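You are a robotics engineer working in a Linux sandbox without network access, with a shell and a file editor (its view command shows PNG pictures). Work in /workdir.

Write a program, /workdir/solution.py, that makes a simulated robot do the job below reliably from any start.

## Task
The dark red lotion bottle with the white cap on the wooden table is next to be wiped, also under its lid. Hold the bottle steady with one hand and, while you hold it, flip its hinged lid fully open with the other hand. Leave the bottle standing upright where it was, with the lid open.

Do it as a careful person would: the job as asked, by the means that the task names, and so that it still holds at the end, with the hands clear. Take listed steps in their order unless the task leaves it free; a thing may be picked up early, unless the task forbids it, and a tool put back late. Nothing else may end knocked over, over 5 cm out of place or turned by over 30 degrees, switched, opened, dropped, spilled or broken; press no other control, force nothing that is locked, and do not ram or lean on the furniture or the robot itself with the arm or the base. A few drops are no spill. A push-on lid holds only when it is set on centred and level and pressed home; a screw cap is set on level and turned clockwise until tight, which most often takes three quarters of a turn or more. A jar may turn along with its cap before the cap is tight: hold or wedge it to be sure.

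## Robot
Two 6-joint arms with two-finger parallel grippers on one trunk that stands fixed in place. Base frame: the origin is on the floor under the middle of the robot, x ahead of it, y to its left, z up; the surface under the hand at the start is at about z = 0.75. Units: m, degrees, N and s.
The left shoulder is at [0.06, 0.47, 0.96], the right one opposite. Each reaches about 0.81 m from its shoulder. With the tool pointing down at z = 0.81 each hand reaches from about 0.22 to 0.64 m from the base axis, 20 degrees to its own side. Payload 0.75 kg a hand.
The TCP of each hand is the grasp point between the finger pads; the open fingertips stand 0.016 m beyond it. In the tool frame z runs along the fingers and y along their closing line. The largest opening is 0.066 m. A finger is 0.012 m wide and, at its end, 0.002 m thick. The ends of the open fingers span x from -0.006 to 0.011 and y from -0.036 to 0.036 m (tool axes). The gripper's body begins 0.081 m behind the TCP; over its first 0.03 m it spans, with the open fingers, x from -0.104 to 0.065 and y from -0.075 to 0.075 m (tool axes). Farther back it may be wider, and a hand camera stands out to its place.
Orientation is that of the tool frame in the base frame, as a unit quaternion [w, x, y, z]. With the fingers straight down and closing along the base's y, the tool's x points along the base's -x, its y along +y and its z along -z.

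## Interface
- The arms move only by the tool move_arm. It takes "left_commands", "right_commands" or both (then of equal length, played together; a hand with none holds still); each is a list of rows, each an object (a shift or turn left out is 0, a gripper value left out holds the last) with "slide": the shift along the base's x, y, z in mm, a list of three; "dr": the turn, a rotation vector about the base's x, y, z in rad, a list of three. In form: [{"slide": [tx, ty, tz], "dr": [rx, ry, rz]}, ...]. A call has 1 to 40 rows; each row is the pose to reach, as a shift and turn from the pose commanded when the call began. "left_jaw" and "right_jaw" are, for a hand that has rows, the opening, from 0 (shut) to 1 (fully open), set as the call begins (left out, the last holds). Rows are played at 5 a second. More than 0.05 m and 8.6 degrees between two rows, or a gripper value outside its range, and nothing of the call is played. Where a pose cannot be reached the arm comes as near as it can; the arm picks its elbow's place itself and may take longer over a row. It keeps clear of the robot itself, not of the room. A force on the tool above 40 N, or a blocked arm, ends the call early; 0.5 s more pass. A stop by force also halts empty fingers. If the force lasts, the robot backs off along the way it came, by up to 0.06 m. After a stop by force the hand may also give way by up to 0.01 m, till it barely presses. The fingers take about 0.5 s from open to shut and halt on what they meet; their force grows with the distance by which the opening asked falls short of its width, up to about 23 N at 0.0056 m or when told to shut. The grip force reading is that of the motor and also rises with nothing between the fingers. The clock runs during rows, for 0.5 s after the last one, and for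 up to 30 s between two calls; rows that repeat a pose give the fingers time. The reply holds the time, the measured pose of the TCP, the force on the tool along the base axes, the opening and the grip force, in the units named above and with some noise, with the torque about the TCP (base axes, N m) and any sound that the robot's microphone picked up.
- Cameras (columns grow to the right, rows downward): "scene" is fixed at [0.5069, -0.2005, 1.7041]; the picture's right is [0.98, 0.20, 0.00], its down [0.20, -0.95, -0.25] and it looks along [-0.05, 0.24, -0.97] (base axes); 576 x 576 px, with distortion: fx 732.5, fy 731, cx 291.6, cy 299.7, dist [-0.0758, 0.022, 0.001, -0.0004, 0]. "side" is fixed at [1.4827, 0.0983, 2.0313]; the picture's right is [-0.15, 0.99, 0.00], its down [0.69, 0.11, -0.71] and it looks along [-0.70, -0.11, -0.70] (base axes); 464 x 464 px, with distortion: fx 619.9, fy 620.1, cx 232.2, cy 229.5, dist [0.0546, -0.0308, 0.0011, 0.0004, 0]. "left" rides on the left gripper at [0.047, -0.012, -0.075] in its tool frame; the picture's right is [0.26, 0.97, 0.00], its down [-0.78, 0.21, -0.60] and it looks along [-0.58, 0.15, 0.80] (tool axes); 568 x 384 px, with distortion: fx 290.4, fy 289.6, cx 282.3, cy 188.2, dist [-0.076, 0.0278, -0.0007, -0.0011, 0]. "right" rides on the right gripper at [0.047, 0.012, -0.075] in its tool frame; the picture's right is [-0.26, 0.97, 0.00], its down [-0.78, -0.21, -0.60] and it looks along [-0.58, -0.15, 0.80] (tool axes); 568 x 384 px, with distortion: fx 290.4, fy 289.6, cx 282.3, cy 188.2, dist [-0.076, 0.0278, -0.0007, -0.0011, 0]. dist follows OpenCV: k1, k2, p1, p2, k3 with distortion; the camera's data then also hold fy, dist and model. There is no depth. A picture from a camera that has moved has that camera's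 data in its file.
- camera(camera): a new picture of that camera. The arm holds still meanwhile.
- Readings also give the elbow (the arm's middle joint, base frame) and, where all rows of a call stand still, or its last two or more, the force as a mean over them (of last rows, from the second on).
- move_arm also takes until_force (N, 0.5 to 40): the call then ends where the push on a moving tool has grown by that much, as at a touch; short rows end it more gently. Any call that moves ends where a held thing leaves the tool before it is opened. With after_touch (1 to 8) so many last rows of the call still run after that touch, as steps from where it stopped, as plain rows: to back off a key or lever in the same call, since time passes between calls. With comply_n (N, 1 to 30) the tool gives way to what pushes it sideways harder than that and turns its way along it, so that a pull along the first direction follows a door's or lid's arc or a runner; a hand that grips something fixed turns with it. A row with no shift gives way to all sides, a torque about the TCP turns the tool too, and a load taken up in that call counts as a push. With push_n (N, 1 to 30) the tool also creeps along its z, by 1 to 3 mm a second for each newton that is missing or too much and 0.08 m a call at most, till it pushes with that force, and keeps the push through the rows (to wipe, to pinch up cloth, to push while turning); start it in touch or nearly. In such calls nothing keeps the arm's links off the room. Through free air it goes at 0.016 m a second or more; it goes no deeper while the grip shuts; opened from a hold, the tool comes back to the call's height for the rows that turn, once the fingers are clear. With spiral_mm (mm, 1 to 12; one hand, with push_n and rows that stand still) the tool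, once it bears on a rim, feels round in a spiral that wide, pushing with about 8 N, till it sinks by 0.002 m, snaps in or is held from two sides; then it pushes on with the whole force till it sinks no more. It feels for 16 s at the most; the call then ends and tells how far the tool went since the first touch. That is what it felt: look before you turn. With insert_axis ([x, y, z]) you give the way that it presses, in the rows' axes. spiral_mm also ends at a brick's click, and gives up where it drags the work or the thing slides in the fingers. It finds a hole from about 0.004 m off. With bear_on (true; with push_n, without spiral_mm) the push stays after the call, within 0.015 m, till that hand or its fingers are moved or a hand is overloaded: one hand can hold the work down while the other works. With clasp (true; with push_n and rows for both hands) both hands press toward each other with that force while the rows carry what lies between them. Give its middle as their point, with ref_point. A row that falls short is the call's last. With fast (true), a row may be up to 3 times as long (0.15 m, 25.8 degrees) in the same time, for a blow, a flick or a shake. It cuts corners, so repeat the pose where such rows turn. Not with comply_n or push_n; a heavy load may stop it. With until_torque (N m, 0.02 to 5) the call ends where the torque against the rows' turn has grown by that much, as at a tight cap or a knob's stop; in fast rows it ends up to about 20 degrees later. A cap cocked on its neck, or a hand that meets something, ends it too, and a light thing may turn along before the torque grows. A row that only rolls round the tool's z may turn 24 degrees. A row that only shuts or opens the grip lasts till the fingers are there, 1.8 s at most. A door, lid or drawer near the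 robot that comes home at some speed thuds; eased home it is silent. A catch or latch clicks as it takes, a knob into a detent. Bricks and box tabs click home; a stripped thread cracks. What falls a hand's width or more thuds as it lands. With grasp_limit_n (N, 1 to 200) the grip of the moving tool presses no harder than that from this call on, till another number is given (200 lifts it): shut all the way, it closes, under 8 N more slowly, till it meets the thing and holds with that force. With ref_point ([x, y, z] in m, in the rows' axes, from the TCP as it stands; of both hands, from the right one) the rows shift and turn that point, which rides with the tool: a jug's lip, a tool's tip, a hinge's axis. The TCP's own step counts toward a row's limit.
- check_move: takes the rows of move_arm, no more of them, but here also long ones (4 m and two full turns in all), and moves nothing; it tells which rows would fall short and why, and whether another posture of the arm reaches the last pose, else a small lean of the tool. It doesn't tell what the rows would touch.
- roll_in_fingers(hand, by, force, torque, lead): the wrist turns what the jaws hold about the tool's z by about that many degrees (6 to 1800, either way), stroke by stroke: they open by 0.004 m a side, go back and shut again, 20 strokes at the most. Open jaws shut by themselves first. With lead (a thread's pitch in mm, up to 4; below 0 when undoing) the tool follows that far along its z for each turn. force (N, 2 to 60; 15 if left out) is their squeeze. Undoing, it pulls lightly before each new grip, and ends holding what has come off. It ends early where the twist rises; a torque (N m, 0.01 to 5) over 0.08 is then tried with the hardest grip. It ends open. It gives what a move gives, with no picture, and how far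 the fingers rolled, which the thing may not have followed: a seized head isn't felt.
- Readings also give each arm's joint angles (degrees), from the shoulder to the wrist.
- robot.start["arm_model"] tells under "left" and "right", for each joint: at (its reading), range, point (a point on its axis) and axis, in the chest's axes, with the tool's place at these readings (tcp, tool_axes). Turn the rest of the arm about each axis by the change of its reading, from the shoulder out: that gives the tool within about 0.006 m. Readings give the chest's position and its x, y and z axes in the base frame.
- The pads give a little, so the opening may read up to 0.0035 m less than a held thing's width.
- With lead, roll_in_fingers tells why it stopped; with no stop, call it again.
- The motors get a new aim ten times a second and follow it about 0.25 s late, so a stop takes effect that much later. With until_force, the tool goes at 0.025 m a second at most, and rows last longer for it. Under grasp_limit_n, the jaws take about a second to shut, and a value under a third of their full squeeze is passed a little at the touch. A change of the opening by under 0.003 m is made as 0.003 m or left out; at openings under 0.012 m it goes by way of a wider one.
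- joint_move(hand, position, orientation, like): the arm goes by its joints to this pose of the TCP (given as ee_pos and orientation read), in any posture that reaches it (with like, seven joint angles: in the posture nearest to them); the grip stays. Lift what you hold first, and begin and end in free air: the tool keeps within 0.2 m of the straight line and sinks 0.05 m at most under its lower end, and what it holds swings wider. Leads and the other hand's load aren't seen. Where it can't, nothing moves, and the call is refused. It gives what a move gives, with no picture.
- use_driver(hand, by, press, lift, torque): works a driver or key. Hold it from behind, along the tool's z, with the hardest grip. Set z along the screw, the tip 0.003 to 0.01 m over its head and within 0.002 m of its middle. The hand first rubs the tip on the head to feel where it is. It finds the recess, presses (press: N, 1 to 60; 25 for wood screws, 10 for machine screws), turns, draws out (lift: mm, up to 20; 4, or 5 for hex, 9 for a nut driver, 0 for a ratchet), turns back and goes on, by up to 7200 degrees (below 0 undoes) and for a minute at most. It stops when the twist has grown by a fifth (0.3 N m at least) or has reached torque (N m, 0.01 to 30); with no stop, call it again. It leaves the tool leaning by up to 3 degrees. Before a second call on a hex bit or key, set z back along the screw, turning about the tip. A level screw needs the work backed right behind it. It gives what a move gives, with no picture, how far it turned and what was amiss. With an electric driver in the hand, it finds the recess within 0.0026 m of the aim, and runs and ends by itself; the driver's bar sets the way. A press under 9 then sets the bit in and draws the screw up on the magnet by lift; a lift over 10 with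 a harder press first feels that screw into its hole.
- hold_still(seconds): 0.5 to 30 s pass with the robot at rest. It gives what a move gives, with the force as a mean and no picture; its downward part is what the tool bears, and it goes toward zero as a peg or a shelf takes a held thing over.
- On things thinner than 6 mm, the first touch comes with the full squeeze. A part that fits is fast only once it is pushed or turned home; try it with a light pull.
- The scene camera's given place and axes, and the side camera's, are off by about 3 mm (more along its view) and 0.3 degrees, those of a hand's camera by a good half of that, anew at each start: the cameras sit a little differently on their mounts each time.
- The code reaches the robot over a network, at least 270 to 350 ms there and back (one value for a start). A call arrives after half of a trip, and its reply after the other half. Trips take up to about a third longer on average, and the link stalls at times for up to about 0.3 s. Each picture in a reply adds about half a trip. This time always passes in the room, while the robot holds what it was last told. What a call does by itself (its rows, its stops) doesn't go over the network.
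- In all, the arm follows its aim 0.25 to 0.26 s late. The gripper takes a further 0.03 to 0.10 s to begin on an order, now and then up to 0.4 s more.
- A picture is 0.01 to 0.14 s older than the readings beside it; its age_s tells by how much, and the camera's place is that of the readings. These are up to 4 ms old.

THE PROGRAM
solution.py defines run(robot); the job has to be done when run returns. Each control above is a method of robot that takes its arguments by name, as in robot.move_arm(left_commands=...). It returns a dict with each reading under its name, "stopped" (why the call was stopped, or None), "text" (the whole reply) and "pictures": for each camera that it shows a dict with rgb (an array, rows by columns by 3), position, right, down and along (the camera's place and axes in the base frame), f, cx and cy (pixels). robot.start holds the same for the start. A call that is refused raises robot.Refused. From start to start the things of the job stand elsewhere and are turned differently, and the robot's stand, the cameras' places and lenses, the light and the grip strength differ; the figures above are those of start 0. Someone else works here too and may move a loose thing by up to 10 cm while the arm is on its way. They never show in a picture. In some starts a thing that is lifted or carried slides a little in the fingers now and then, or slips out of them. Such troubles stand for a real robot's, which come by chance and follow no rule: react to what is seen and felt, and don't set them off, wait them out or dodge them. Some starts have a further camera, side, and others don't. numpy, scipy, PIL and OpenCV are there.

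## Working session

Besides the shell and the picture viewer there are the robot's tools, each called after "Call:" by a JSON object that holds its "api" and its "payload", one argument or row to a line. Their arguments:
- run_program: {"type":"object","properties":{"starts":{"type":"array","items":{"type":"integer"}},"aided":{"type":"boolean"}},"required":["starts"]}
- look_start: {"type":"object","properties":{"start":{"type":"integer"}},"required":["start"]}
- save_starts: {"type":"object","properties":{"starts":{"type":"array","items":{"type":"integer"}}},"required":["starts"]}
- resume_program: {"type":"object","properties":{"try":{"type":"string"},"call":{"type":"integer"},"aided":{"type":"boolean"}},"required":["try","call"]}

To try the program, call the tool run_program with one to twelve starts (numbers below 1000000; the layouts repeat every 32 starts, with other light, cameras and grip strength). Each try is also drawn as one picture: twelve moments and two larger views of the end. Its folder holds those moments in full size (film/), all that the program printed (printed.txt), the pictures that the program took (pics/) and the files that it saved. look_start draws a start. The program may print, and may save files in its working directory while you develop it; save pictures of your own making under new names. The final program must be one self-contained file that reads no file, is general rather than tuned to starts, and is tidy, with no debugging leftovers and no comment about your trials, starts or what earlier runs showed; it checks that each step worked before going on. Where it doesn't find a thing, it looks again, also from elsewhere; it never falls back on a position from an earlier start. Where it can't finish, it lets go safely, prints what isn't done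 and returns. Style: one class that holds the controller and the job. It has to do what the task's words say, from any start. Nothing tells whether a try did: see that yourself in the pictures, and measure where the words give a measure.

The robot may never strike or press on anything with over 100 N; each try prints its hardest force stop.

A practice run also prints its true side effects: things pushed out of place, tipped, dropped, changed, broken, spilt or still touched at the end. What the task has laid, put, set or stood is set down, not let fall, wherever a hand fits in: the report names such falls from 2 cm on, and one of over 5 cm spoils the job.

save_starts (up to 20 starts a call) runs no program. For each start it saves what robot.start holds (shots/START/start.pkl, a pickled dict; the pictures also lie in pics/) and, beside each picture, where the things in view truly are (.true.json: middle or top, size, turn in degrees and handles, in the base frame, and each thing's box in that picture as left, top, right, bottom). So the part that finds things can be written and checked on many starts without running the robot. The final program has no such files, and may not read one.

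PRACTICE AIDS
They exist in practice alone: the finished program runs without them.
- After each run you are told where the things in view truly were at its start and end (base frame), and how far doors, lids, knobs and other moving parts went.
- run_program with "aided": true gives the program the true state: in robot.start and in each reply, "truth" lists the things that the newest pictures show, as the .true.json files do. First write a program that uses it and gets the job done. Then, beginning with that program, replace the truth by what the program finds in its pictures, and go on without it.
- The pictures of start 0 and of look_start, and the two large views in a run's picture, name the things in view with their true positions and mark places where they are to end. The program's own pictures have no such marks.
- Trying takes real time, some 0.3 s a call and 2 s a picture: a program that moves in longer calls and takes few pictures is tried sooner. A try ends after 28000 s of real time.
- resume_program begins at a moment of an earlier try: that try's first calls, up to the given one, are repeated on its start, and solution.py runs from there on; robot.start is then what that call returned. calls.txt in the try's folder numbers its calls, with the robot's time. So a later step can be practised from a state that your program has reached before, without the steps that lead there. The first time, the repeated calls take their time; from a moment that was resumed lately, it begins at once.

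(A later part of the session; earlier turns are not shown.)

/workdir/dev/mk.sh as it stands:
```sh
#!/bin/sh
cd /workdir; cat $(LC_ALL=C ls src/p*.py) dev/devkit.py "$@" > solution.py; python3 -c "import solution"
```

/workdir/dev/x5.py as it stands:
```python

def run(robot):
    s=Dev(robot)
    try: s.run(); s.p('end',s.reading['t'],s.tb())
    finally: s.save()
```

Call:
{"api": "run_program", "payload": {
  "starts": [128,129,130,131,132,133,134,135,136,137,138]
}}

```text
start 128: the program ran to its end; ended at 177 s after 82 calls; force stops 0; side effects: none; picture: runs/019_start128/film.png
truly, at the start (base frame, m): dark red bottle middle [0.612, -0.094, 0.83], turned 109.0 degrees; dark red bottle's flip lid middle [0.612, -0.094, 0.912], turned to -0.0 degrees (shut 0.0, open 150.0)
truly, at the end (base frame, m): dark red bottle middle [0.612, -0.093, 0.83], turned 112.0 degrees; dark red bottle's flip lid middle [0.589, -0.102, 0.909], turned to 150.0 degrees (shut 0.0, open 150.0)
truly, parts that move: dark red bottle's flip lid turns from 0 (shut) to 150 (open) degrees: -0 at the start, -0 to 150 on the way, 150 at the end; dark green bottle's flip lid turns from 0 (shut) to 150 (open) degrees: -0 at the start, -0 to -0 on the way, -0 at the end; lilac bottle's flip lid turns from 0 (shut) to 150 (open) degrees: -0 at the start, -0 to -0 on the way, -0 at the end; beige bottle's flip lid turns from 0 (shut) to 150 (open) degrees: -0 at the start, -0 to -0 on the way, -0 at the end
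Done: the bottle stands where it was, with its lid fully open.

start 129: the program ran to its end; ended at 123 s after 57 calls; force stops 0; side effects: none; picture: runs/019_start129/film.png
truly, at the start (base frame, m): dark red bottle middle [0.491, 0.064, 0.83], turned 13.0 degrees; dark red bottle's flip lid middle [0.491, 0.064, 0.912], turned to -0.0 degrees (shut 0.0, open 150.0)
truly, at the end (base frame, m): dark red bottle middle [0.49, 0.063, 0.83], turned 11.0 degrees; dark red bottle's flip lid middle [0.485, 0.088, 0.909], turned to 150.0 degrees (shut 0.0, open 150.0)
truly, parts that move: dark red bottle's flip lid turns from 0 (shut) to 150 (open) degrees: -0 at the start, -0 to 150 on the way, 150 at the end; dark green bottle's flip lid turns from 0 (shut) to 150 (open) degrees: -0 at the start, -0 to -0 on the way, -0 at the end; lilac bottle's flip lid turns from 0 (shut) to 150 (open) degrees: -0 at the start, -0 to -0 on the way, -0 at the end; beige bottle's flip lid turns from 0 (shut) to 150 (open) degrees: -0 at the start, -0 to -0 on the way, -0 at the end
Done: the bottle stands where it was, with its lid fully open.

start 130: the program ran to its end; ended at 168 s after 81 calls; force stops 0; side effects: none; picture: runs/019_start130/film.png
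truly, at the start (base frame, m): dark red bottle middle [0.495, 0.068, 0.83], turned 122.0 degrees; dark red bottle's flip lid middle [0.495, 0.068, 0.912], turned to -0.0 degrees (shut 0.0, open 150.0)
truly, at the end (base frame, m): dark red bottle middle [0.496, 0.068, 0.83], turned 123.0 degrees; dark red bottle's flip lid middle [0.475, 0.054, 0.909], turned to 150.0 degrees (shut 0.0, open 150.0)
truly, parts that move: dark red bottle's flip lid turns from 0 (shut) to 150 (open) degrees: -0 at the start, -0 to 150 on the way, 150 at the end; dark green bottle's flip lid turns from 0 (shut) to 150 (open) degrees: -0 at the start, -0 to -0 on the way, -0 at the end; lilac bottle's flip lid turns from 0 (shut) to 150 (open) degrees: -0 at the start, -0 to -0 on the way, -0 at the end
Done: the bottle stands where it was, with its lid fully open.

start 131: the program ran to its end; ended at 123 s after 59 calls; force stops 0; side effects: none; picture: runs/019_start131/film.png
truly, at the start (base frame, m): dark red bottle middle [0.476, -0.046, 0.83], turned 15.0 degrees; dark red bottle's flip lid middle [0.476, -0.046, 0.912], turned to -0.0 degrees (shut 0.0, open 150.0); dark green bottle middle [0.623, 0.141, 0.77], turned 166.0 degrees; dark green bottle's flip lid middle [0.644, 0.221, 0.77], turned to -0.0 degrees (shut 0.0, open 150.0); lilac bottle middle [0.691, 0.125, 0.767], turned -14.0 degrees
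truly, at the end (base frame, m): dark red bottle middle [0.482, -0.047, 0.83], turned 14.0 degrees; dark red bottle's flip lid middle [0.475, -0.023, 0.909], turned to 150.0 degrees (shut 0.0, open 150.0); small trash bin middle [0.58, -0.5, 0.831], turned -60.0 degrees
truly, parts that move: dark red bottle's flip lid turns from 0 (shut) to 150 (open) degrees: -0 at the start, -0 to 150 on the way, 150 at the end; dark green bottle's flip lid turns from 0 (shut) to 150 (open) degrees: -0 at the start, -0 to -0 on the way, -0 at the end; lilac bottle's flip lid turns from 0 (shut) to 150 (open) degrees: -0 at the start, -0 to -0 on the way, -0 at the end; beige bottle's flip lid turns from 0 (shut) to 150 (open) degrees: -0 at the start, -0 to -0 on the way, -0 at the end
Done: the bottle stands where it was, with its lid fully open.

start 132: the program ran to its end; ended at 119 s after 56 calls; force stops 0; side effects: none; picture: runs/019_start132/film.png
truly, at the start (base frame, m): dark red bottle middle [0.563, -0.085, 0.83], turned -45.0 degrees; dark red bottle's flip lid middle [0.563, -0.085, 0.912], turned to -0.0 degrees (shut 0.0, open 150.0); dark green bottle middle [0.673, 0.141, 0.77], turned 166.0 degrees; small trash bin middle [0.63, -0.5, 0.831], turned -60.0 degrees
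truly, at the end (base frame, m): dark red bottle middle [0.564, -0.083, 0.83], turned -45.0 degrees; dark red bottle's flip lid middle [0.582, -0.066, 0.909], turned to 150.0 degrees (shut 0.0, open 150.0)
truly, parts that move: dark red bottle's flip lid turns from 0 (shut) to 150 (open) degrees: -0 at the start, -0 to 150 on the way, 150 at the end; dark green bottle's flip lid turns from 0 (shut) to 150 (open) degrees: -0 at the start, -0 to -0 on the way, -0 at the end; lilac bottle's flip lid turns from 0 (shut) to 150 (open) degrees: -0 at the start, -0 to -0 on the way, -0 at the end; beige bottle's flip lid turns from 0 (shut) to 150 (open) degrees: -0 at the start, -0 to -0 on the way, -0 at the end
Done: the bottle stands where it was, with its lid fully open.

start 133: the program ran to its end; ended at 157 s after 76 calls; force stops 0; side effects: none; picture: runs/019_start133/film.png
truly, at the start (base frame, m): dark red bottle middle [0.522, 0.131, 0.83], turned -4.0 degrees; dark red bottle's flip lid middle [0.522, 0.131, 0.912], turned to -0.0 degrees (shut 0.0, open 150.0); dark green bottle's flip lid middle [0.694, 0.271, 0.77], turned to -0.0 degrees (shut 0.0, open 150.0)
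truly, at the end (base frame, m): dark red bottle middle [0.522, 0.131, 0.83], turned -6.0 degrees; dark red bottle's flip lid middle [0.524, 0.156, 0.909], turned to 150.0 degrees (shut 0.0, open 150.0)
truly, parts that move: dark red bottle's flip lid turns from 0 (shut) to 150 (open) degrees: -0 at the start, -0 to 150 on the way, 150 at the end; dark green bottle's flip lid turns from 0 (shut) to 150 (open) degrees: -0 at the start, -0 to -0 on the way, -0 at the end; lilac bottle's flip lid turns from 0 (shut) to 150 (open) degrees: -0 at the start, -0 to -0 on the way, -0 at the end
Done: the bottle stands where it was, with its lid fully open.

start 134: the program ran to its end; ended at 118 s after 57 calls; force stops 0; side effects: none; picture: runs/019_start134/film.png
truly, at the start (base frame, m): dark red bottle middle [0.467, 0.087, 0.83], turned -13.0 degrees; dark red bottle's flip lid middle [0.467, 0.087, 0.912], turned to -0.0 degrees (shut 0.0, open 150.0); dark green bottle middle [0.623, 0.141, 0.77], turned 166.0 degrees; dark green bottle's flip lid middle [0.644, 0.221, 0.77], turned to -0.0 degrees (shut 0.0, open 150.0); lilac bottle middle [0.691, 0.125, 0.767], turned -14.0 degrees
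truly, at the end (base frame, m): dark red bottle middle [0.466, 0.089, 0.83], turned -13.0 degrees; dark red bottle's flip lid middle [0.472, 0.113, 0.909], turned to 150.0 degrees (shut 0.0, open 150.0); small trash bin middle [0.58, -0.5, 0.831], turned -60.0 degrees
truly, parts that move: dark red bottle's flip lid turns from 0 (shut) to 150 (open) degrees: -0 at the start, -0 to 150 on the way, 150 at the end; dark green bottle's flip lid turns from 0 (shut) to 150 (open) degrees: -0 at the start, -0 to -0 on the way, -0 at the end; lilac bottle's flip lid turns from 0 (shut) to 150 (open) degrees: -0 at the start, -0 to -0 on the way, -0 at the end
Done: the bottle stands where it was, with its lid fully open.

start 135: the program ran to its end; ended at 239 s after 106 calls; force stops 0; side effects: none; picture: runs/019_start135/film.png
truly, at the start (base frame, m): dark red bottle middle [0.615, -0.072, 0.83], turned 162.0 degrees; dark red bottle's flip lid middle [0.615, -0.072, 0.912], turned to -0.0 degrees (shut 0.0, open 150.0)
truly, at the end (base frame, m): dark red bottle middle [0.615, -0.073, 0.83], turned 163.0 degrees; dark red bottle's flip lid middle [0.608, -0.097, 0.909], turned to 150.0 degrees (shut 0.0, open 150.0)
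truly, parts that move: dark red bottle's flip lid turns from 0 (shut) to 150 (open) degrees: -0 at the start, -0 to 150 on the way, 150 at the end; dark green bottle's flip lid turns from 0 (shut) to 150 (open) degrees: -0 at the start, -0 to -0 on the way, -0 at the end; lilac bottle's flip lid turns from 0 (shut) to 150 (open) degrees: -0 at the start, -0 to -0 on the way, -0 at the end; beige bottle's flip lid turns from 0 (shut) to 150 (open) degrees: -0 at the start, -0 to -0 on the way, -0 at the end
Done: the bottle stands where it was, with its lid fully open.

start 136: the program ran to its end; ended at 124 s after 59 calls; force stops 0; side effects: none; picture: runs/019_start136/film.png
truly, at the start (base frame, m): dark red bottle middle [0.569, 0.035, 0.83], turned 151.0 degrees; dark red bottle's flip lid middle [0.569, 0.035, 0.912], turned to -0.0 degrees (shut 0.0, open 150.0); dark green bottle middle [0.623, 0.191, 0.77], turned 166.0 degrees
truly, at the end (base frame, m): dark red bottle middle [0.572, 0.037, 0.83], turned 152.0 degrees; dark red bottle's flip lid middle [0.56, 0.015, 0.909], turned to 150.0 degrees (shut 0.0, open 150.0); small trash bin middle [0.58, -0.45, 0.831], turned -60.0 degrees
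truly, parts that move: dark red bottle's flip lid turns from 0 (shut) to 150 (open) degrees: -0 at the start, -0 to 150 on the way, 150 at the end; beige bottle's flip lid turns from 0 (shut) to 150 (open) degrees: -0 at the start, -0 to -0 on the way, -0 at the end; dark green bottle's flip lid turns from 0 (shut) to 150 (open) degrees: -0 at the start, -0 to -0 on the way, -0 at the end; lilac bottle's flip lid turns from 0 (shut) to 150 (open) degrees: -0 at the start, -0 to -0 on the way, -0 at the end
Done: the bottle stands where it was, with its lid fully open.

start 137: the program ran to its end; ended at 132 s after 60 calls; force stops 0; side effects: none; picture: runs/019_start137/film.png
truly, at the start (base frame, m): dark red bottle middle [0.55, -0.018, 0.83], turned -109.0 degrees; dark red bottle's flip lid middle [0.55, -0.018, 0.912], turned to -0.0 degrees (shut 0.0, open 150.0); dark green bottle middle [0.623, 0.141, 0.77], turned 166.0 degrees; dark green bottle's flip lid middle [0.644, 0.221, 0.77], turned to -0.0 degrees (shut 0.0, open 150.0)
truly, at the end (base frame, m): dark red bottle middle [0.544, -0.02, 0.83], turned -107.0 degrees; dark red bottle's flip lid middle [0.568, -0.027, 0.909], turned to 150.0 degrees (shut 0.0, open 150.0); small trash bin middle [0.58, -0.5, 0.831], turned -60.0 degrees
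truly, parts that move: dark red bottle's flip lid turns from 0 (shut) to 150 (open) degrees: -0 at the start, -0 to 150 on the way, 150 at the end; dark green bottle's flip lid turns from 0 (shut) to 150 (open) degrees: -0 at the start, -0 to -0 on the way, -0 at the end; beige bottle's flip lid turns from 0 (shut) to 150 (open) degrees: -0 at the start, -0 to -0 on the way, -0 at the end; lilac bottle's flip lid turns from 0 (shut) to 150 (open) degrees: -0 at the start, -0 to -0 on the way, -0 at the end
Done: the bottle stands where it was, with its lid fully open.

start 138: the program ran to its end; ended at 123 s after 57 calls; force stops 0; side effects: none; picture: runs/019_start138/film.png
truly, at the start (base frame, m): dark red bottle middle [0.482, 0.112, 0.83], turned -79.0 degrees; dark red bottle's flip lid middle [0.482, 0.112, 0.912], turned to -0.0 degrees (shut 0.0, open 150.0); dark green bottle middle [0.623, 0.141, 0.77], turned 166.0 degrees
truly, at the end (base frame, m): dark red bottle middle [0.484, 0.114, 0.83], turned -80.0 degrees; dark red bottle's flip lid middle [0.509, 0.119, 0.909], turned to 150.0 degrees (shut 0.0, open 150.0); small trash bin middle [0.58, -0.5, 0.831], turned -60.0 degrees
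truly, parts that move: dark red bottle's flip lid turns from 0 (shut) to 150 (open) degrees: -0 at the start, -0 to 150 on the way, 150 at the end; dark green bottle's flip lid turns from 0 (shut) to 150 (open) degrees: -0 at the start, -0 to -0 on the way, -0 at the end; lilac bottle's flip lid turns from 0 (shut) to 150 (open) degrees: -0 at the start, -0 to -0 on the way, -0 at the end
Done: the bottle stands where it was, with its lid fully open.
```

Call:
{"api": "run_program", "payload": {
  "starts": [139,140,141,142,143,144,145,146,147,148,149]
}}

```text
start 139: the program ran to its end; ended at 122 s after 58 calls; force stops 0; side effects: none; picture: runs/020_start139/film.png
truly, at the start (base frame, m): dark red bottle middle [0.488, 0.011, 0.83], turned 146.0 degrees; dark red bottle's flip lid middle [0.488, 0.011, 0.912], turned to -0.0 degrees (shut 0.0, open 150.0)
truly, at the end (base frame, m): dark red bottle middle [0.488, 0.013, 0.83], turned 149.0 degrees; dark red bottle's flip lid middle [0.475, -0.008, 0.909], turned to 150.0 degrees (shut 0.0, open 150.0); small trash bin middle [0.58, -0.5, 0.831], turned -60.0 degrees
truly, parts that move: dark red bottle's flip lid turns from 0 (shut) to 150 (open) degrees: -0 at the start, -0 to 150 on the way, 150 at the end; dark green bottle's flip lid turns from 0 (shut) to 150 (open) degrees: -0 at the start, -0 to -0 on the way, -0 at the end; lilac bottle's flip lid turns from 0 (shut) to 150 (open) degrees: -0 at the start, -0 to -0 on the way, -0 at the end
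Done: the bottle stands where it was, with its lid fully open.

start 140: the program ran to its end; ended at 122 s after 59 calls; force stops 0; side effects: none; picture: runs/020_start140/film.png
truly, at the start (base frame, m): dark red bottle middle [0.542, 0.086, 0.83], turned -109.0 degrees; dark red bottle's flip lid middle [0.542, 0.086, 0.912], turned to -0.0 degrees (shut 0.0, open 150.0)
truly, at the end (base frame, m): dark red bottle middle [0.546, 0.083, 0.83], turned -109.0 degrees; dark red bottle's flip lid middle [0.57, 0.075, 0.91], turned to 146.1 degrees (shut 0.0, open 150.0)
truly, parts that move: dark red bottle's flip lid turns from 0 (shut) to 150 (open) degrees: -0 at the start, -0 to 150 on the way, 146.1 at the end; dark green bottle's flip lid turns from 0 (shut) to 150 (open) degrees: -0 at the start, -0 to -0 on the way, -0 at the end; lilac bottle's flip lid turns from 0 (shut) to 150 (open) degrees: -0 at the start, -0 to -0 on the way, -0 at the end
Done: the bottle stands where it was, with its lid fully open.

start 141: the program ran to its end; ended at 152 s after 72 calls; force stops 0; side effects: none; picture: runs/020_start141/film.png
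truly, at the start (base frame, m): dark red bottle middle [0.515, -0.031, 0.83], turned -38.0 degrees; dark red bottle's flip lid middle [0.515, -0.031, 0.912], turned to -0.0 degrees (shut 0.0, open 150.0); dark green bottle middle [0.673, 0.141, 0.77], turned 166.0 degrees
truly, at the end (base frame, m): dark red bottle middle [0.515, -0.033, 0.83], turned -41.0 degrees; dark red bottle's flip lid middle [0.532, -0.014, 0.909], turned to 150.0 degrees (shut 0.0, open 150.0)
truly, parts that move: dark red bottle's flip lid turns from 0 (shut) to 150 (open) degrees: -0 at the start, -0 to 150 on the way, 150 at the end; dark green bottle's flip lid turns from 0 (shut) to 150 (open) degrees: -0 at the start, -0 to -0 on the way, -0 at the end; lilac bottle's flip lid turns from 0 (shut) to 150 (open) degrees: -0 at the start, -0 to -0 on the way, -0 at the end
Done: the bottle stands where it was, with its lid fully open.

start 142: the program ran to its end; ended at 171 s after 80 calls; force stops 0; side effects: none; picture: runs/020_start142/film.png
truly, at the start (base frame, m): dark red bottle middle [0.525, -0.04, 0.83], turned 56.0 degrees; dark red bottle's flip lid middle [0.525, -0.04, 0.912], turned to -0.0 degrees (shut 0.0, open 150.0); dark green bottle middle [0.623, 0.141, 0.77], turned 166.0 degrees; dark green bottle's flip lid middle [0.644, 0.221, 0.77], turned to -0.0 degrees (shut 0.0, open 150.0)
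truly, at the end (base frame, m): dark red bottle middle [0.528, -0.042, 0.83], turned 56.0 degrees; dark red bottle's flip lid middle [0.507, -0.028, 0.909], turned to 150.0 degrees (shut 0.0, open 150.0)
truly, parts that move: dark red bottle's flip lid turns from 0 (shut) to 150 (open) degrees: -0 at the start, -0 to 150 on the way, 150 at the end; dark green bottle's flip lid turns from 0 (shut) to 150 (open) degrees: -0 at the start, -0 to -0 on the way, -0 at the end; lilac bottle's flip lid turns from 0 (shut) to 150 (open) degrees: -0 at the start, -0 to -0 on the way, -0 at the end; beige bottle's flip lid turns from 0 (shut) to 150 (open) degrees: -0 at the start, -0 to -0 on the way, -0 at the end; olive bottle's flip lid turns from 0 (shut) to 150 (open) degrees: -0 at the start, -0 to -0 on the way, -0 at the end
Done: the bottle stands where it was, with its lid fully open.

start 143: the program ran to its end; ended at 145 s after 72 calls; force stops 0; side effects: none; picture: runs/020_start143/film.png
truly, at the start (base frame, m): dark red bottle middle [0.571, -0.008, 0.83], turned -134.0 degrees; dark red bottle's flip lid middle [0.571, -0.008, 0.912], turned to -0.0 degrees (shut 0.0, open 150.0); dark green bottle middle [0.673, 0.141, 0.77], turned 166.0 degrees
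truly, at the end (base frame, m): dark red bottle middle [0.573, -0.008, 0.83], turned -141.0 degrees; dark red bottle's flip lid middle [0.589, -0.028, 0.909], turned to 150.0 degrees (shut 0.0, open 150.0)
truly, parts that move: dark red bottle's flip lid turns from 0 (shut) to 150 (open) degrees: -0 at the start, -0 to 150 on the way, 150 at the end; dark green bottle's flip lid turns from 0 (shut) to 150 (open) degrees: -0 at the start, -0 to -0 on the way, -0 at the end; lilac bottle's flip lid turns from 0 (shut) to 150 (open) degrees: -0 at the start, -0 to -0 on the way, -0 at the end
Done: the bottle stands where it was, with its lid fully open.

start 144: the program ran to its end; ended at 119 s after 55 calls; force stops 0; side effects: none; picture: runs/020_start144/film.png
truly, at the start (base frame, m): dark red bottle middle [0.541, 0.015, 0.83], turned 29.0 degrees; dark red bottle's flip lid middle [0.541, 0.015, 0.912], turned to -0.0 degrees (shut 0.0, open 150.0)
truly, at the end (base frame, m): dark red bottle middle [0.541, 0.015, 0.83], turned 30.0 degrees; dark red bottle's flip lid middle [0.528, 0.037, 0.909], turned to 150.0 degrees (shut 0.0, open 150.0)
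truly, parts that move: dark red bottle's flip lid turns from 0 (shut) to 150 (open) degrees: -0 at the start, -0 to 150 on the way, 150 at the end; dark green bottle's flip lid turns from 0 (shut) to 150 (open) degrees: -0 at the start, -0 to -0 on the way, -0 at the end; lilac bottle's flip lid turns from 0 (shut) to 150 (open) degrees: -0 at the start, -0 to -0 on the way, -0 at the end; beige bottle's flip lid turns from 0 (shut) to 150 (open) degrees: -0 at the start, -0 to -0 on the way, -0 at the end
Done: the bottle stands where it was, with its lid fully open.

start 145: the program ran to its end; ended at 118 s after 56 calls; force stops 0; side effects: none; picture: runs/020_start145/film.png
truly, at the start (base frame, m): dark red bottle middle [0.464, 0.093, 0.83], turned 28.0 degrees; dark red bottle's flip lid middle [0.464, 0.093, 0.912], turned to -0.0 degrees (shut 0.0, open 150.0); dark green bottle's flip lid middle [0.644, 0.221, 0.77], turned to -0.0 degrees (shut 0.0, open 150.0); dark green bottle middle [0.623, 0.141, 0.77], turned 166.0 degrees; lilac bottle's flip lid middle [0.71, 0.198, 0.767], turned to -0.0 degrees (shut 0.0, open 150.0); lilac bottle middle [0.691, 0.125, 0.767], turned -14.0 degrees
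truly, at the end (base frame, m): dark red bottle middle [0.464, 0.091, 0.83], turned 28.0 degrees; dark red bottle's flip lid middle [0.452, 0.113, 0.909], turned to 150.0 degrees (shut 0.0, open 150.0); small trash bin middle [0.58, -0.5, 0.831], turned -60.0 degrees
truly, parts that move: dark red bottle's flip lid turns from 0 (shut) to 150 (open) degrees: -0 at the start, -0 to 150 on the way, 150 at the end; dark green bottle's flip lid turns from 0 (shut) to 150 (open) degrees: -0 at the start, -0 to -0 on the way, -0 at the end; lilac bottle's flip lid turns from 0 (shut) to 150 (open) degrees: -0 at the start, -0 to -0 on the way, -0 at the end
Done: the bottle stands where it was, with its lid fully open.

start 146: the program ran to its end; ended at 167 s after 83 calls; force stops 0; side effects: none; picture: runs/020_start146/film.png
truly, at the start (base frame, m): dark red bottle middle [0.507, -0.001, 0.83], turned 128.0 degrees; dark red bottle's flip lid middle [0.507, -0.001, 0.912], turned to -0.0 degrees (shut 0.0, open 150.0); dark green bottle middle [0.623, 0.141, 0.77], turned 166.0 degrees; dark green bottle's flip lid middle [0.644, 0.221, 0.77], turned to -0.0 degrees (shut 0.0, open 150.0)
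truly, at the end (base frame, m): dark red bottle middle [0.509, -0.002, 0.83], turned 130.0 degrees; dark red bottle's flip lid middle [0.489, -0.019, 0.909], turned to 150.0 degrees (shut 0.0, open 150.0); small trash bin middle [0.58, -0.5, 0.831], turned -60.0 degrees
truly, parts that move: dark red bottle's flip lid turns from 0 (shut) to 150 (open) degrees: -0 at the start, -0 to 150 on the way, 150 at the end; dark green bottle's flip lid turns from 0 (shut) to 150 (open) degrees: -0 at the start, -0 to -0 on the way, -0 at the end; lilac bottle's flip lid turns from 0 (shut) to 150 (open) degrees: -0 at the start, -0 to -0 on the way, -0 at the end
Done: the bottle stands where it was, with its lid fully open.

start 147: the program ran to its end; ended at 172 s after 87 calls; force stops 0; side effects: none; picture: runs/020_start147/film.png
truly, at the start (base frame, m): dark red bottle middle [0.537, -0.009, 0.83], turned 66.0 degrees; dark red bottle's flip lid middle [0.537, -0.009, 0.912], turned to -0.0 degrees (shut 0.0, open 150.0)
truly, at the end (base frame, m): dark red bottle middle [0.538, -0.014, 0.83], turned 65.0 degrees; dark red bottle's flip lid middle [0.515, -0.003, 0.909], turned to 150.0 degrees (shut 0.0, open 150.0); small trash bin middle [0.58, -0.5, 0.831], turned -60.0 degrees
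truly, parts that move: dark red bottle's flip lid turns from 0 (shut) to 150 (open) degrees: -0 at the start, -0 to 150 on the way, 150 at the end; dark green bottle's flip lid turns from 0 (shut) to 150 (open) degrees: -0 at the start, -0 to -0 on the way, -0 at the end; lilac bottle's flip lid turns from 0 (shut) to 150 (open) degrees: -0 at the start, -0 to -0 on the way, -0 at the end; beige bottle's flip lid turns from 0 (shut) to 150 (open) degrees: -0 at the start, -0 to -0 on the way, -0 at the end
Done: the bottle stands where it was, with its lid fully open.

start 148: the program ran to its end; ended at 115 s after 55 calls; force stops 0; side effects: none; picture: runs/020_start148/film.png
truly, at the start (base frame, m): dark red bottle middle [0.525, -0.031, 0.83], turned 14.0 degrees; dark red bottle's flip lid middle [0.525, -0.031, 0.912], turned to -0.0 degrees (shut 0.0, open 150.0)
truly, at the end (base frame, m): dark red bottle middle [0.528, -0.03, 0.83], turned 16.0 degrees; dark red bottle's flip lid middle [0.521, -0.006, 0.909], turned to 150.0 degrees (shut 0.0, open 150.0)
truly, parts that move: dark red bottle's flip lid turns from 0 (shut) to 150 (open) degrees: -0 at the start, -0 to 150 on the way, 150 at the end; dark green bottle's flip lid turns from 0 (shut) to 150 (open) degrees: -0 at the start, -0 to -0 on the way, -0 at the end; lilac bottle's flip lid turns from 0 (shut) to 150 (open) degrees: -0 at the start, -0 to -0 on the way, -0 at the end; beige bottle's flip lid turns from 0 (shut) to 150 (open) degrees: -0 at the start, -0 to -0 on the way, -0 at the end
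Done: the bottle stands where it was, with its lid fully open.

start 149: the program ran to its end; ended at 127 s after 61 calls; force stops 0; side effects: none; picture: runs/020_start149/film.png
truly, at the start (base frame, m): dark red bottle middle [0.507, 0.074, 0.83], turned -11.0 degrees; dark red bottle's flip lid middle [0.507, 0.074, 0.912], turned to -0.0 degrees (shut 0.0, open 150.0)
truly, at the end (base frame, m): dark red bottle middle [0.503, 0.073, 0.83], turned -10.0 degrees; dark red bottle's flip lid middle [0.507, 0.098, 0.909], turned to 150.0 degrees (shut 0.0, open 150.0); small trash bin middle [0.58, -0.5, 0.831], turned -60.0 degrees
truly, parts that move: dark red bottle's flip lid turns from 0 (shut) to 150 (open) degrees: -0 at the start, -0 to 150 on the way, 150 at the end; dark green bottle's flip lid turns from 0 (shut) to 150 (open) degrees: -0 at the start, -0 to -0 on the way, -0 at the end; lilac bottle's flip lid turns from 0 (shut) to 150 (open) degrees: -0 at the start, -0 to -0 on the way, -0 at the end
Done: the bottle stands where it was, with its lid fully open.
```

View /workdir/runs/019_start137/film.png

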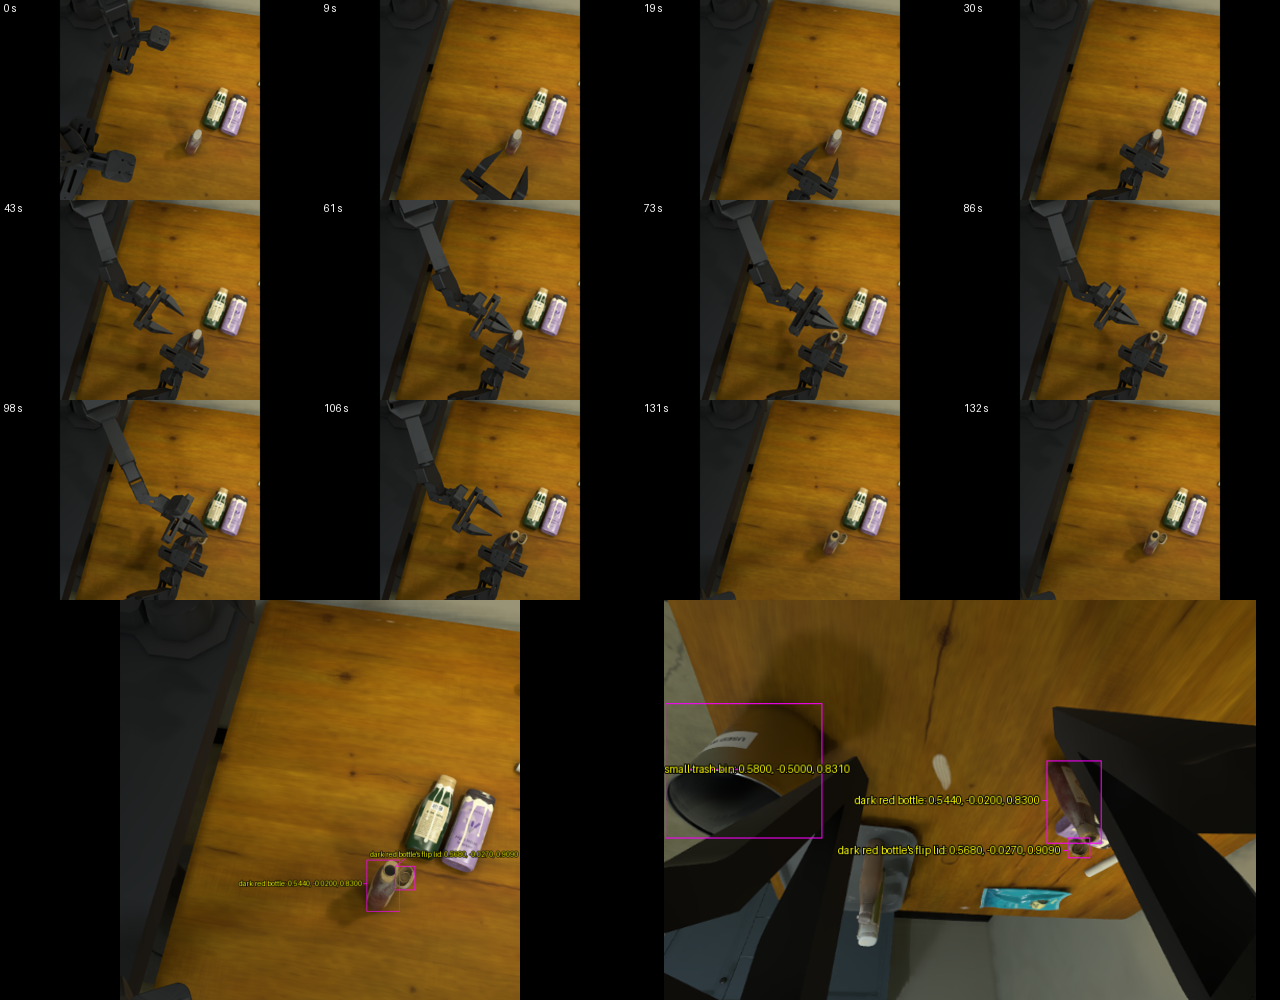

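```bash
cd /workdir; python3 - <<'E'
import json,glob,collections
D=collections.defaultdict(set)
for f in glob.glob('shots/*/pics/*.true.json')+glob.glob('start0/pics/*.true.json'):
    j=json.load(open(f)); L=j if isinstance(j,list) else j.get('things',j)
    for t in L:
        if 'lid' not in t['name'] and t['name']!='dark red bottle': D[t['name'],f.split('_')[-1].split('.')[0]].add((tuple(t.get('centre',())),tuple(t.get('size',())),t.get('tilt')))
for k,v in sorted(D.items()): print(k,sorted(v)[:6])
E
ls runs/020_start140 runs/020_start140/pics; cat runs/020_start140/calls.txt | cut -c1-150 | tail -32
```

```text
('dark green bottle', 'left') [((0.623, 0.141, 0.77), (0.06, 0.039, 0.16), 90), ((0.623, 0.191, 0.77), (0.06, 0.039, 0.16), 90), ((0.673, 0.141, 0.77), (0.06, 0.039, 0.16), 90), ((0.673, 0.191, 0.77), (0.06, 0.039, 0.16), 90)]
('dark green bottle', 'right') [((0.623, 0.141, 0.77), (0.06, 0.039, 0.16), 90), ((0.623, 0.191, 0.77), (0.06, 0.039, 0.16), 90), ((0.673, 0.141, 0.77), (0.06, 0.039, 0.16), 90), ((0.673, 0.191, 0.77), (0.06, 0.039, 0.16), 90)]
('dark green bottle', 'scene') [((0.623, 0.141, 0.77), (0.06, 0.039, 0.16), 90), ((0.623, 0.191, 0.77), (0.06, 0.039, 0.16), 90), ((0.673, 0.141, 0.77), (0.06, 0.039, 0.16), 90), ((0.673, 0.191, 0.77), (0.06, 0.039, 0.16), 90)]
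('dark green bottle', 'side') [((0.623, 0.141, 0.77), (0.06, 0.039, 0.16), 90), ((0.623, 0.191, 0.77), (0.06, 0.039, 0.16), 90), ((0.673, 0.141, 0.77), (0.06, 0.039, 0.16), 90), ((0.673, 0.191, 0.77), (0.06, 0.039, 0.16), 90)]
('lilac bottle', 'left') [((0.691, 0.125, 0.767), (0.06, 0.035, 0.146), 90)]
('lilac bottle', 'right') [((0.691, 0.125, 0.767), (0.06, 0.035, 0.146), 90)]
('lilac bottle', 'scene') [((0.691, 0.125, 0.767), (0.06, 0.035, 0.146), 90)]
('lilac bottle', 'side') [((0.691, 0.125, 0.767), (0.06, 0.035, 0.146), 90)]
('small trash bin', 'left') [((0.58, -0.5, 0.831), (0.15, 0.15, 0.161), 0)]
('small trash bin', 'right') [((0.58, -0.5, 0.831), (0.15, 0.15, 0.161), 0)]
('small trash bin', 'scene') [((0.58, -0.5, 0.831), (0.15, 0.15, 0.161), 0)]
('small trash bin', 'side') [((0.58, -0.5, 0.831), (0.15, 0.15, 0.161), 0)]
runs/020_start140:
calls.txt
film
film.png
pics
printed.txt
solution.py

runs/020_start140/pics:
000_left.json
000_left.png
000_right.json
000_right.png
000_scene.json
000_scene.png
000_side.json
000_side.png
003_scene.json
003_scene.png
007_scene.json
007_scene.png
008_right.json
008_right.png
011_scene.json
011_scene.png
012_right.json
012_right.png
014_right.json
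014_right.png
021_right.json
021_right.png
025_left.json
025_left.png
027_left.json
027_left.png
048_scene.json
048_scene.png
049_right.json
049_right.png
050_left.json
050_left.png
062_scene.json
062_scene.png
063_right.json
063_right.png
075_scene.json
075_scene.png
28 55.1 s move_arm
29 56.8 s move_arm
30 58.4 s move_arm
31 60.0 s move_arm
32 61.7 s move_arm
33 63.3 s move_arm
34 65.7 s move_arm
35 67.7 s move_arm
36 70.0 s move_arm
37 72.8 s move_arm
38 73.1 s camera
39 74.3 s camera
40 75.1 s camera
41 77.9 s move_arm
42 80.3 s move_arm
43 84.5 s move_arm
44 87.8 s move_arm
45 89.8 s move_arm
46 92.2 s move_arm
47 94.4 s move_arm
48 96.9 s move_arm
49 97.2 s camera
50 98.4 s camera
51 102.2 s move_arm
52 105.8 s joint_move
53 106.9 s joint_move
54 108.7 s move_arm
55 111.0 s move_arm
56 113.6 s move_arm
57 118.0 s move_arm
58 121.3 s joint_move
59 121.6 s camera
```

View /workdir/runs/020_start140/film.png

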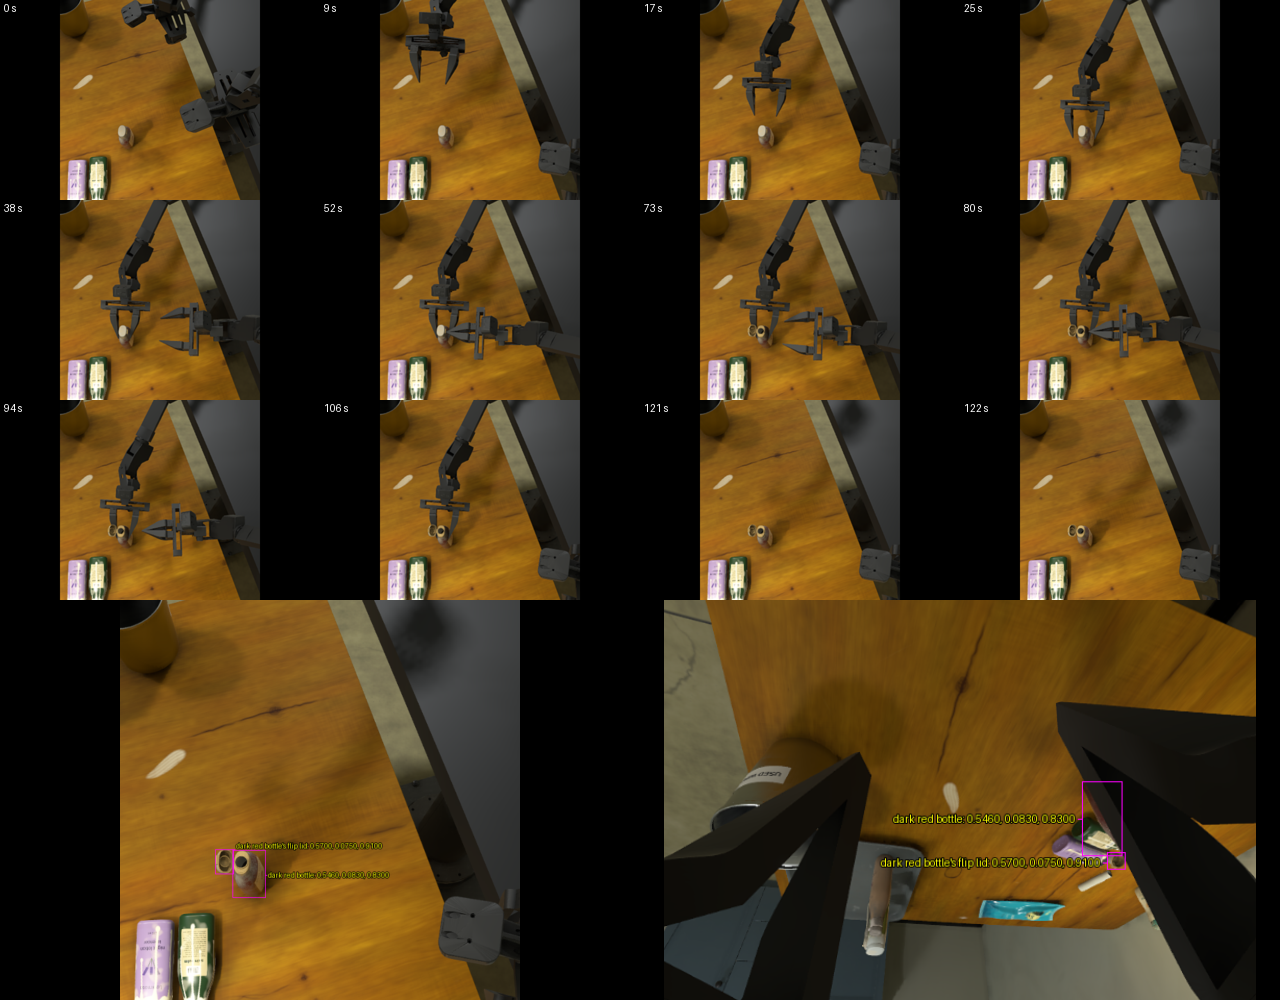

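```bash
cd /workdir; cp solution.py v/final_a.py; sh dev/mk.sh dev/x5.py; python3 - <<'E'
import cv2,numpy as np,glob
fs=sorted(glob.glob('shots/*/pics/000_side.png'),key=lambda f:int(f.split('/')[1]))[:6]
print(fs)
ims=[cv2.resize(cv2.imread(f),(520,520)) for f in fs]
cv2.imwrite('v/sides.png',np.vstack([np.hstack(ims[:3]),np.hstack(ims[3:6])]))
E
```

```text
['shots/0/pics/000_side.png', 'shots/1/pics/000_side.png', 'shots/2/pics/000_side.png', 'shots/3/pics/000_side.png', 'shots/4/pics/000_side.png', 'shots/5/pics/000_side.png']
```

Call:
{"api": "run_program", "payload": {
  "starts": [140,141,143],
  "aided": true
}}

```text
start 140: the program ran to its end; ended at 125 s after 61 calls; force stops 0; side effects: none; picture: runs/021_start140/film.png
truly, at the start (base frame, m): dark red bottle middle [0.542, 0.086, 0.83], turned -109.0 degrees; dark red bottle's flip lid middle [0.542, 0.086, 0.912], turned to -0.0 degrees (shut 0.0, open 150.0)
truly, at the end (base frame, m): dark red bottle middle [0.541, 0.078, 0.83], turned -110.0 degrees; dark red bottle's flip lid middle [0.565, 0.07, 0.909], turned to 150.0 degrees (shut 0.0, open 150.0)
truly, parts that move: dark red bottle's flip lid turns from 0 (shut) to 150 (open) degrees: -0 at the start, -0 to 150 on the way, 150 at the end; dark green bottle's flip lid turns from 0 (shut) to 150 (open) degrees: -0 at the start, -0 to -0 on the way, -0 at the end; lilac bottle's flip lid turns from 0 (shut) to 150 (open) degrees: -0 at the start, -0 to -0 on the way, -0 at the end
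Done: the bottle stands where it was, with its lid fully open.

start 141: the program ran to its end; ended at 154 s after 74 calls; force stops 0; side effects: none; picture: runs/021_start141/film.png
truly, at the start (base frame, m): dark red bottle middle [0.515, -0.031, 0.83], turned -38.0 degrees; dark red bottle's flip lid middle [0.515, -0.031, 0.912], turned to -0.0 degrees (shut 0.0, open 150.0); dark green bottle middle [0.673, 0.141, 0.77], turned 166.0 degrees
truly, at the end (base frame, m): dark red bottle middle [0.518, -0.033, 0.83], turned -41.0 degrees; dark red bottle's flip lid middle [0.534, -0.014, 0.909], turned to 150.0 degrees (shut 0.0, open 150.0)
truly, parts that move: dark red bottle's flip lid turns from 0 (shut) to 150 (open) degrees: -0 at the start, -0 to 150 on the way, 150 at the end; dark green bottle's flip lid turns from 0 (shut) to 150 (open) degrees: -0 at the start, -0 to -0 on the way, -0 at the end; lilac bottle's flip lid turns from 0 (shut) to 150 (open) degrees: -0 at the start, -0 to -0 on the way, -0 at the end
Done: the bottle stands where it was, with its lid fully open.

start 143: the program ran to its end; ended at 122 s after 60 calls; force stops 0; side effects: none; picture: runs/021_start143/film.png
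truly, at the start (base frame, m): dark red bottle middle [0.571, -0.008, 0.83], turned -134.0 degrees; dark red bottle's flip lid middle [0.571, -0.008, 0.912], turned to -0.0 degrees (shut 0.0, open 150.0); dark green bottle middle [0.673, 0.141, 0.77], turned 166.0 degrees
truly, at the end (base frame, m): dark red bottle middle [0.571, -0.011, 0.83], turned -132.0 degrees; dark red bottle's flip lid middle [0.59, -0.027, 0.909], turned to 150.0 degrees (shut 0.0, open 150.0)
truly, parts that move: dark red bottle's flip lid turns from 0 (shut) to 150 (open) degrees: -0 at the start, -0 to 150 on the way, 150 at the end; dark green bottle's flip lid turns from 0 (shut) to 150 (open) degrees: -0 at the start, -0 to -0 on the way, -0 at the end; lilac bottle's flip lid turns from 0 (shut) to 150 (open) degrees: -0 at the start, -0 to -0 on the way, -0 at the end
Done: the bottle stands where it was, with its lid fully open.
```

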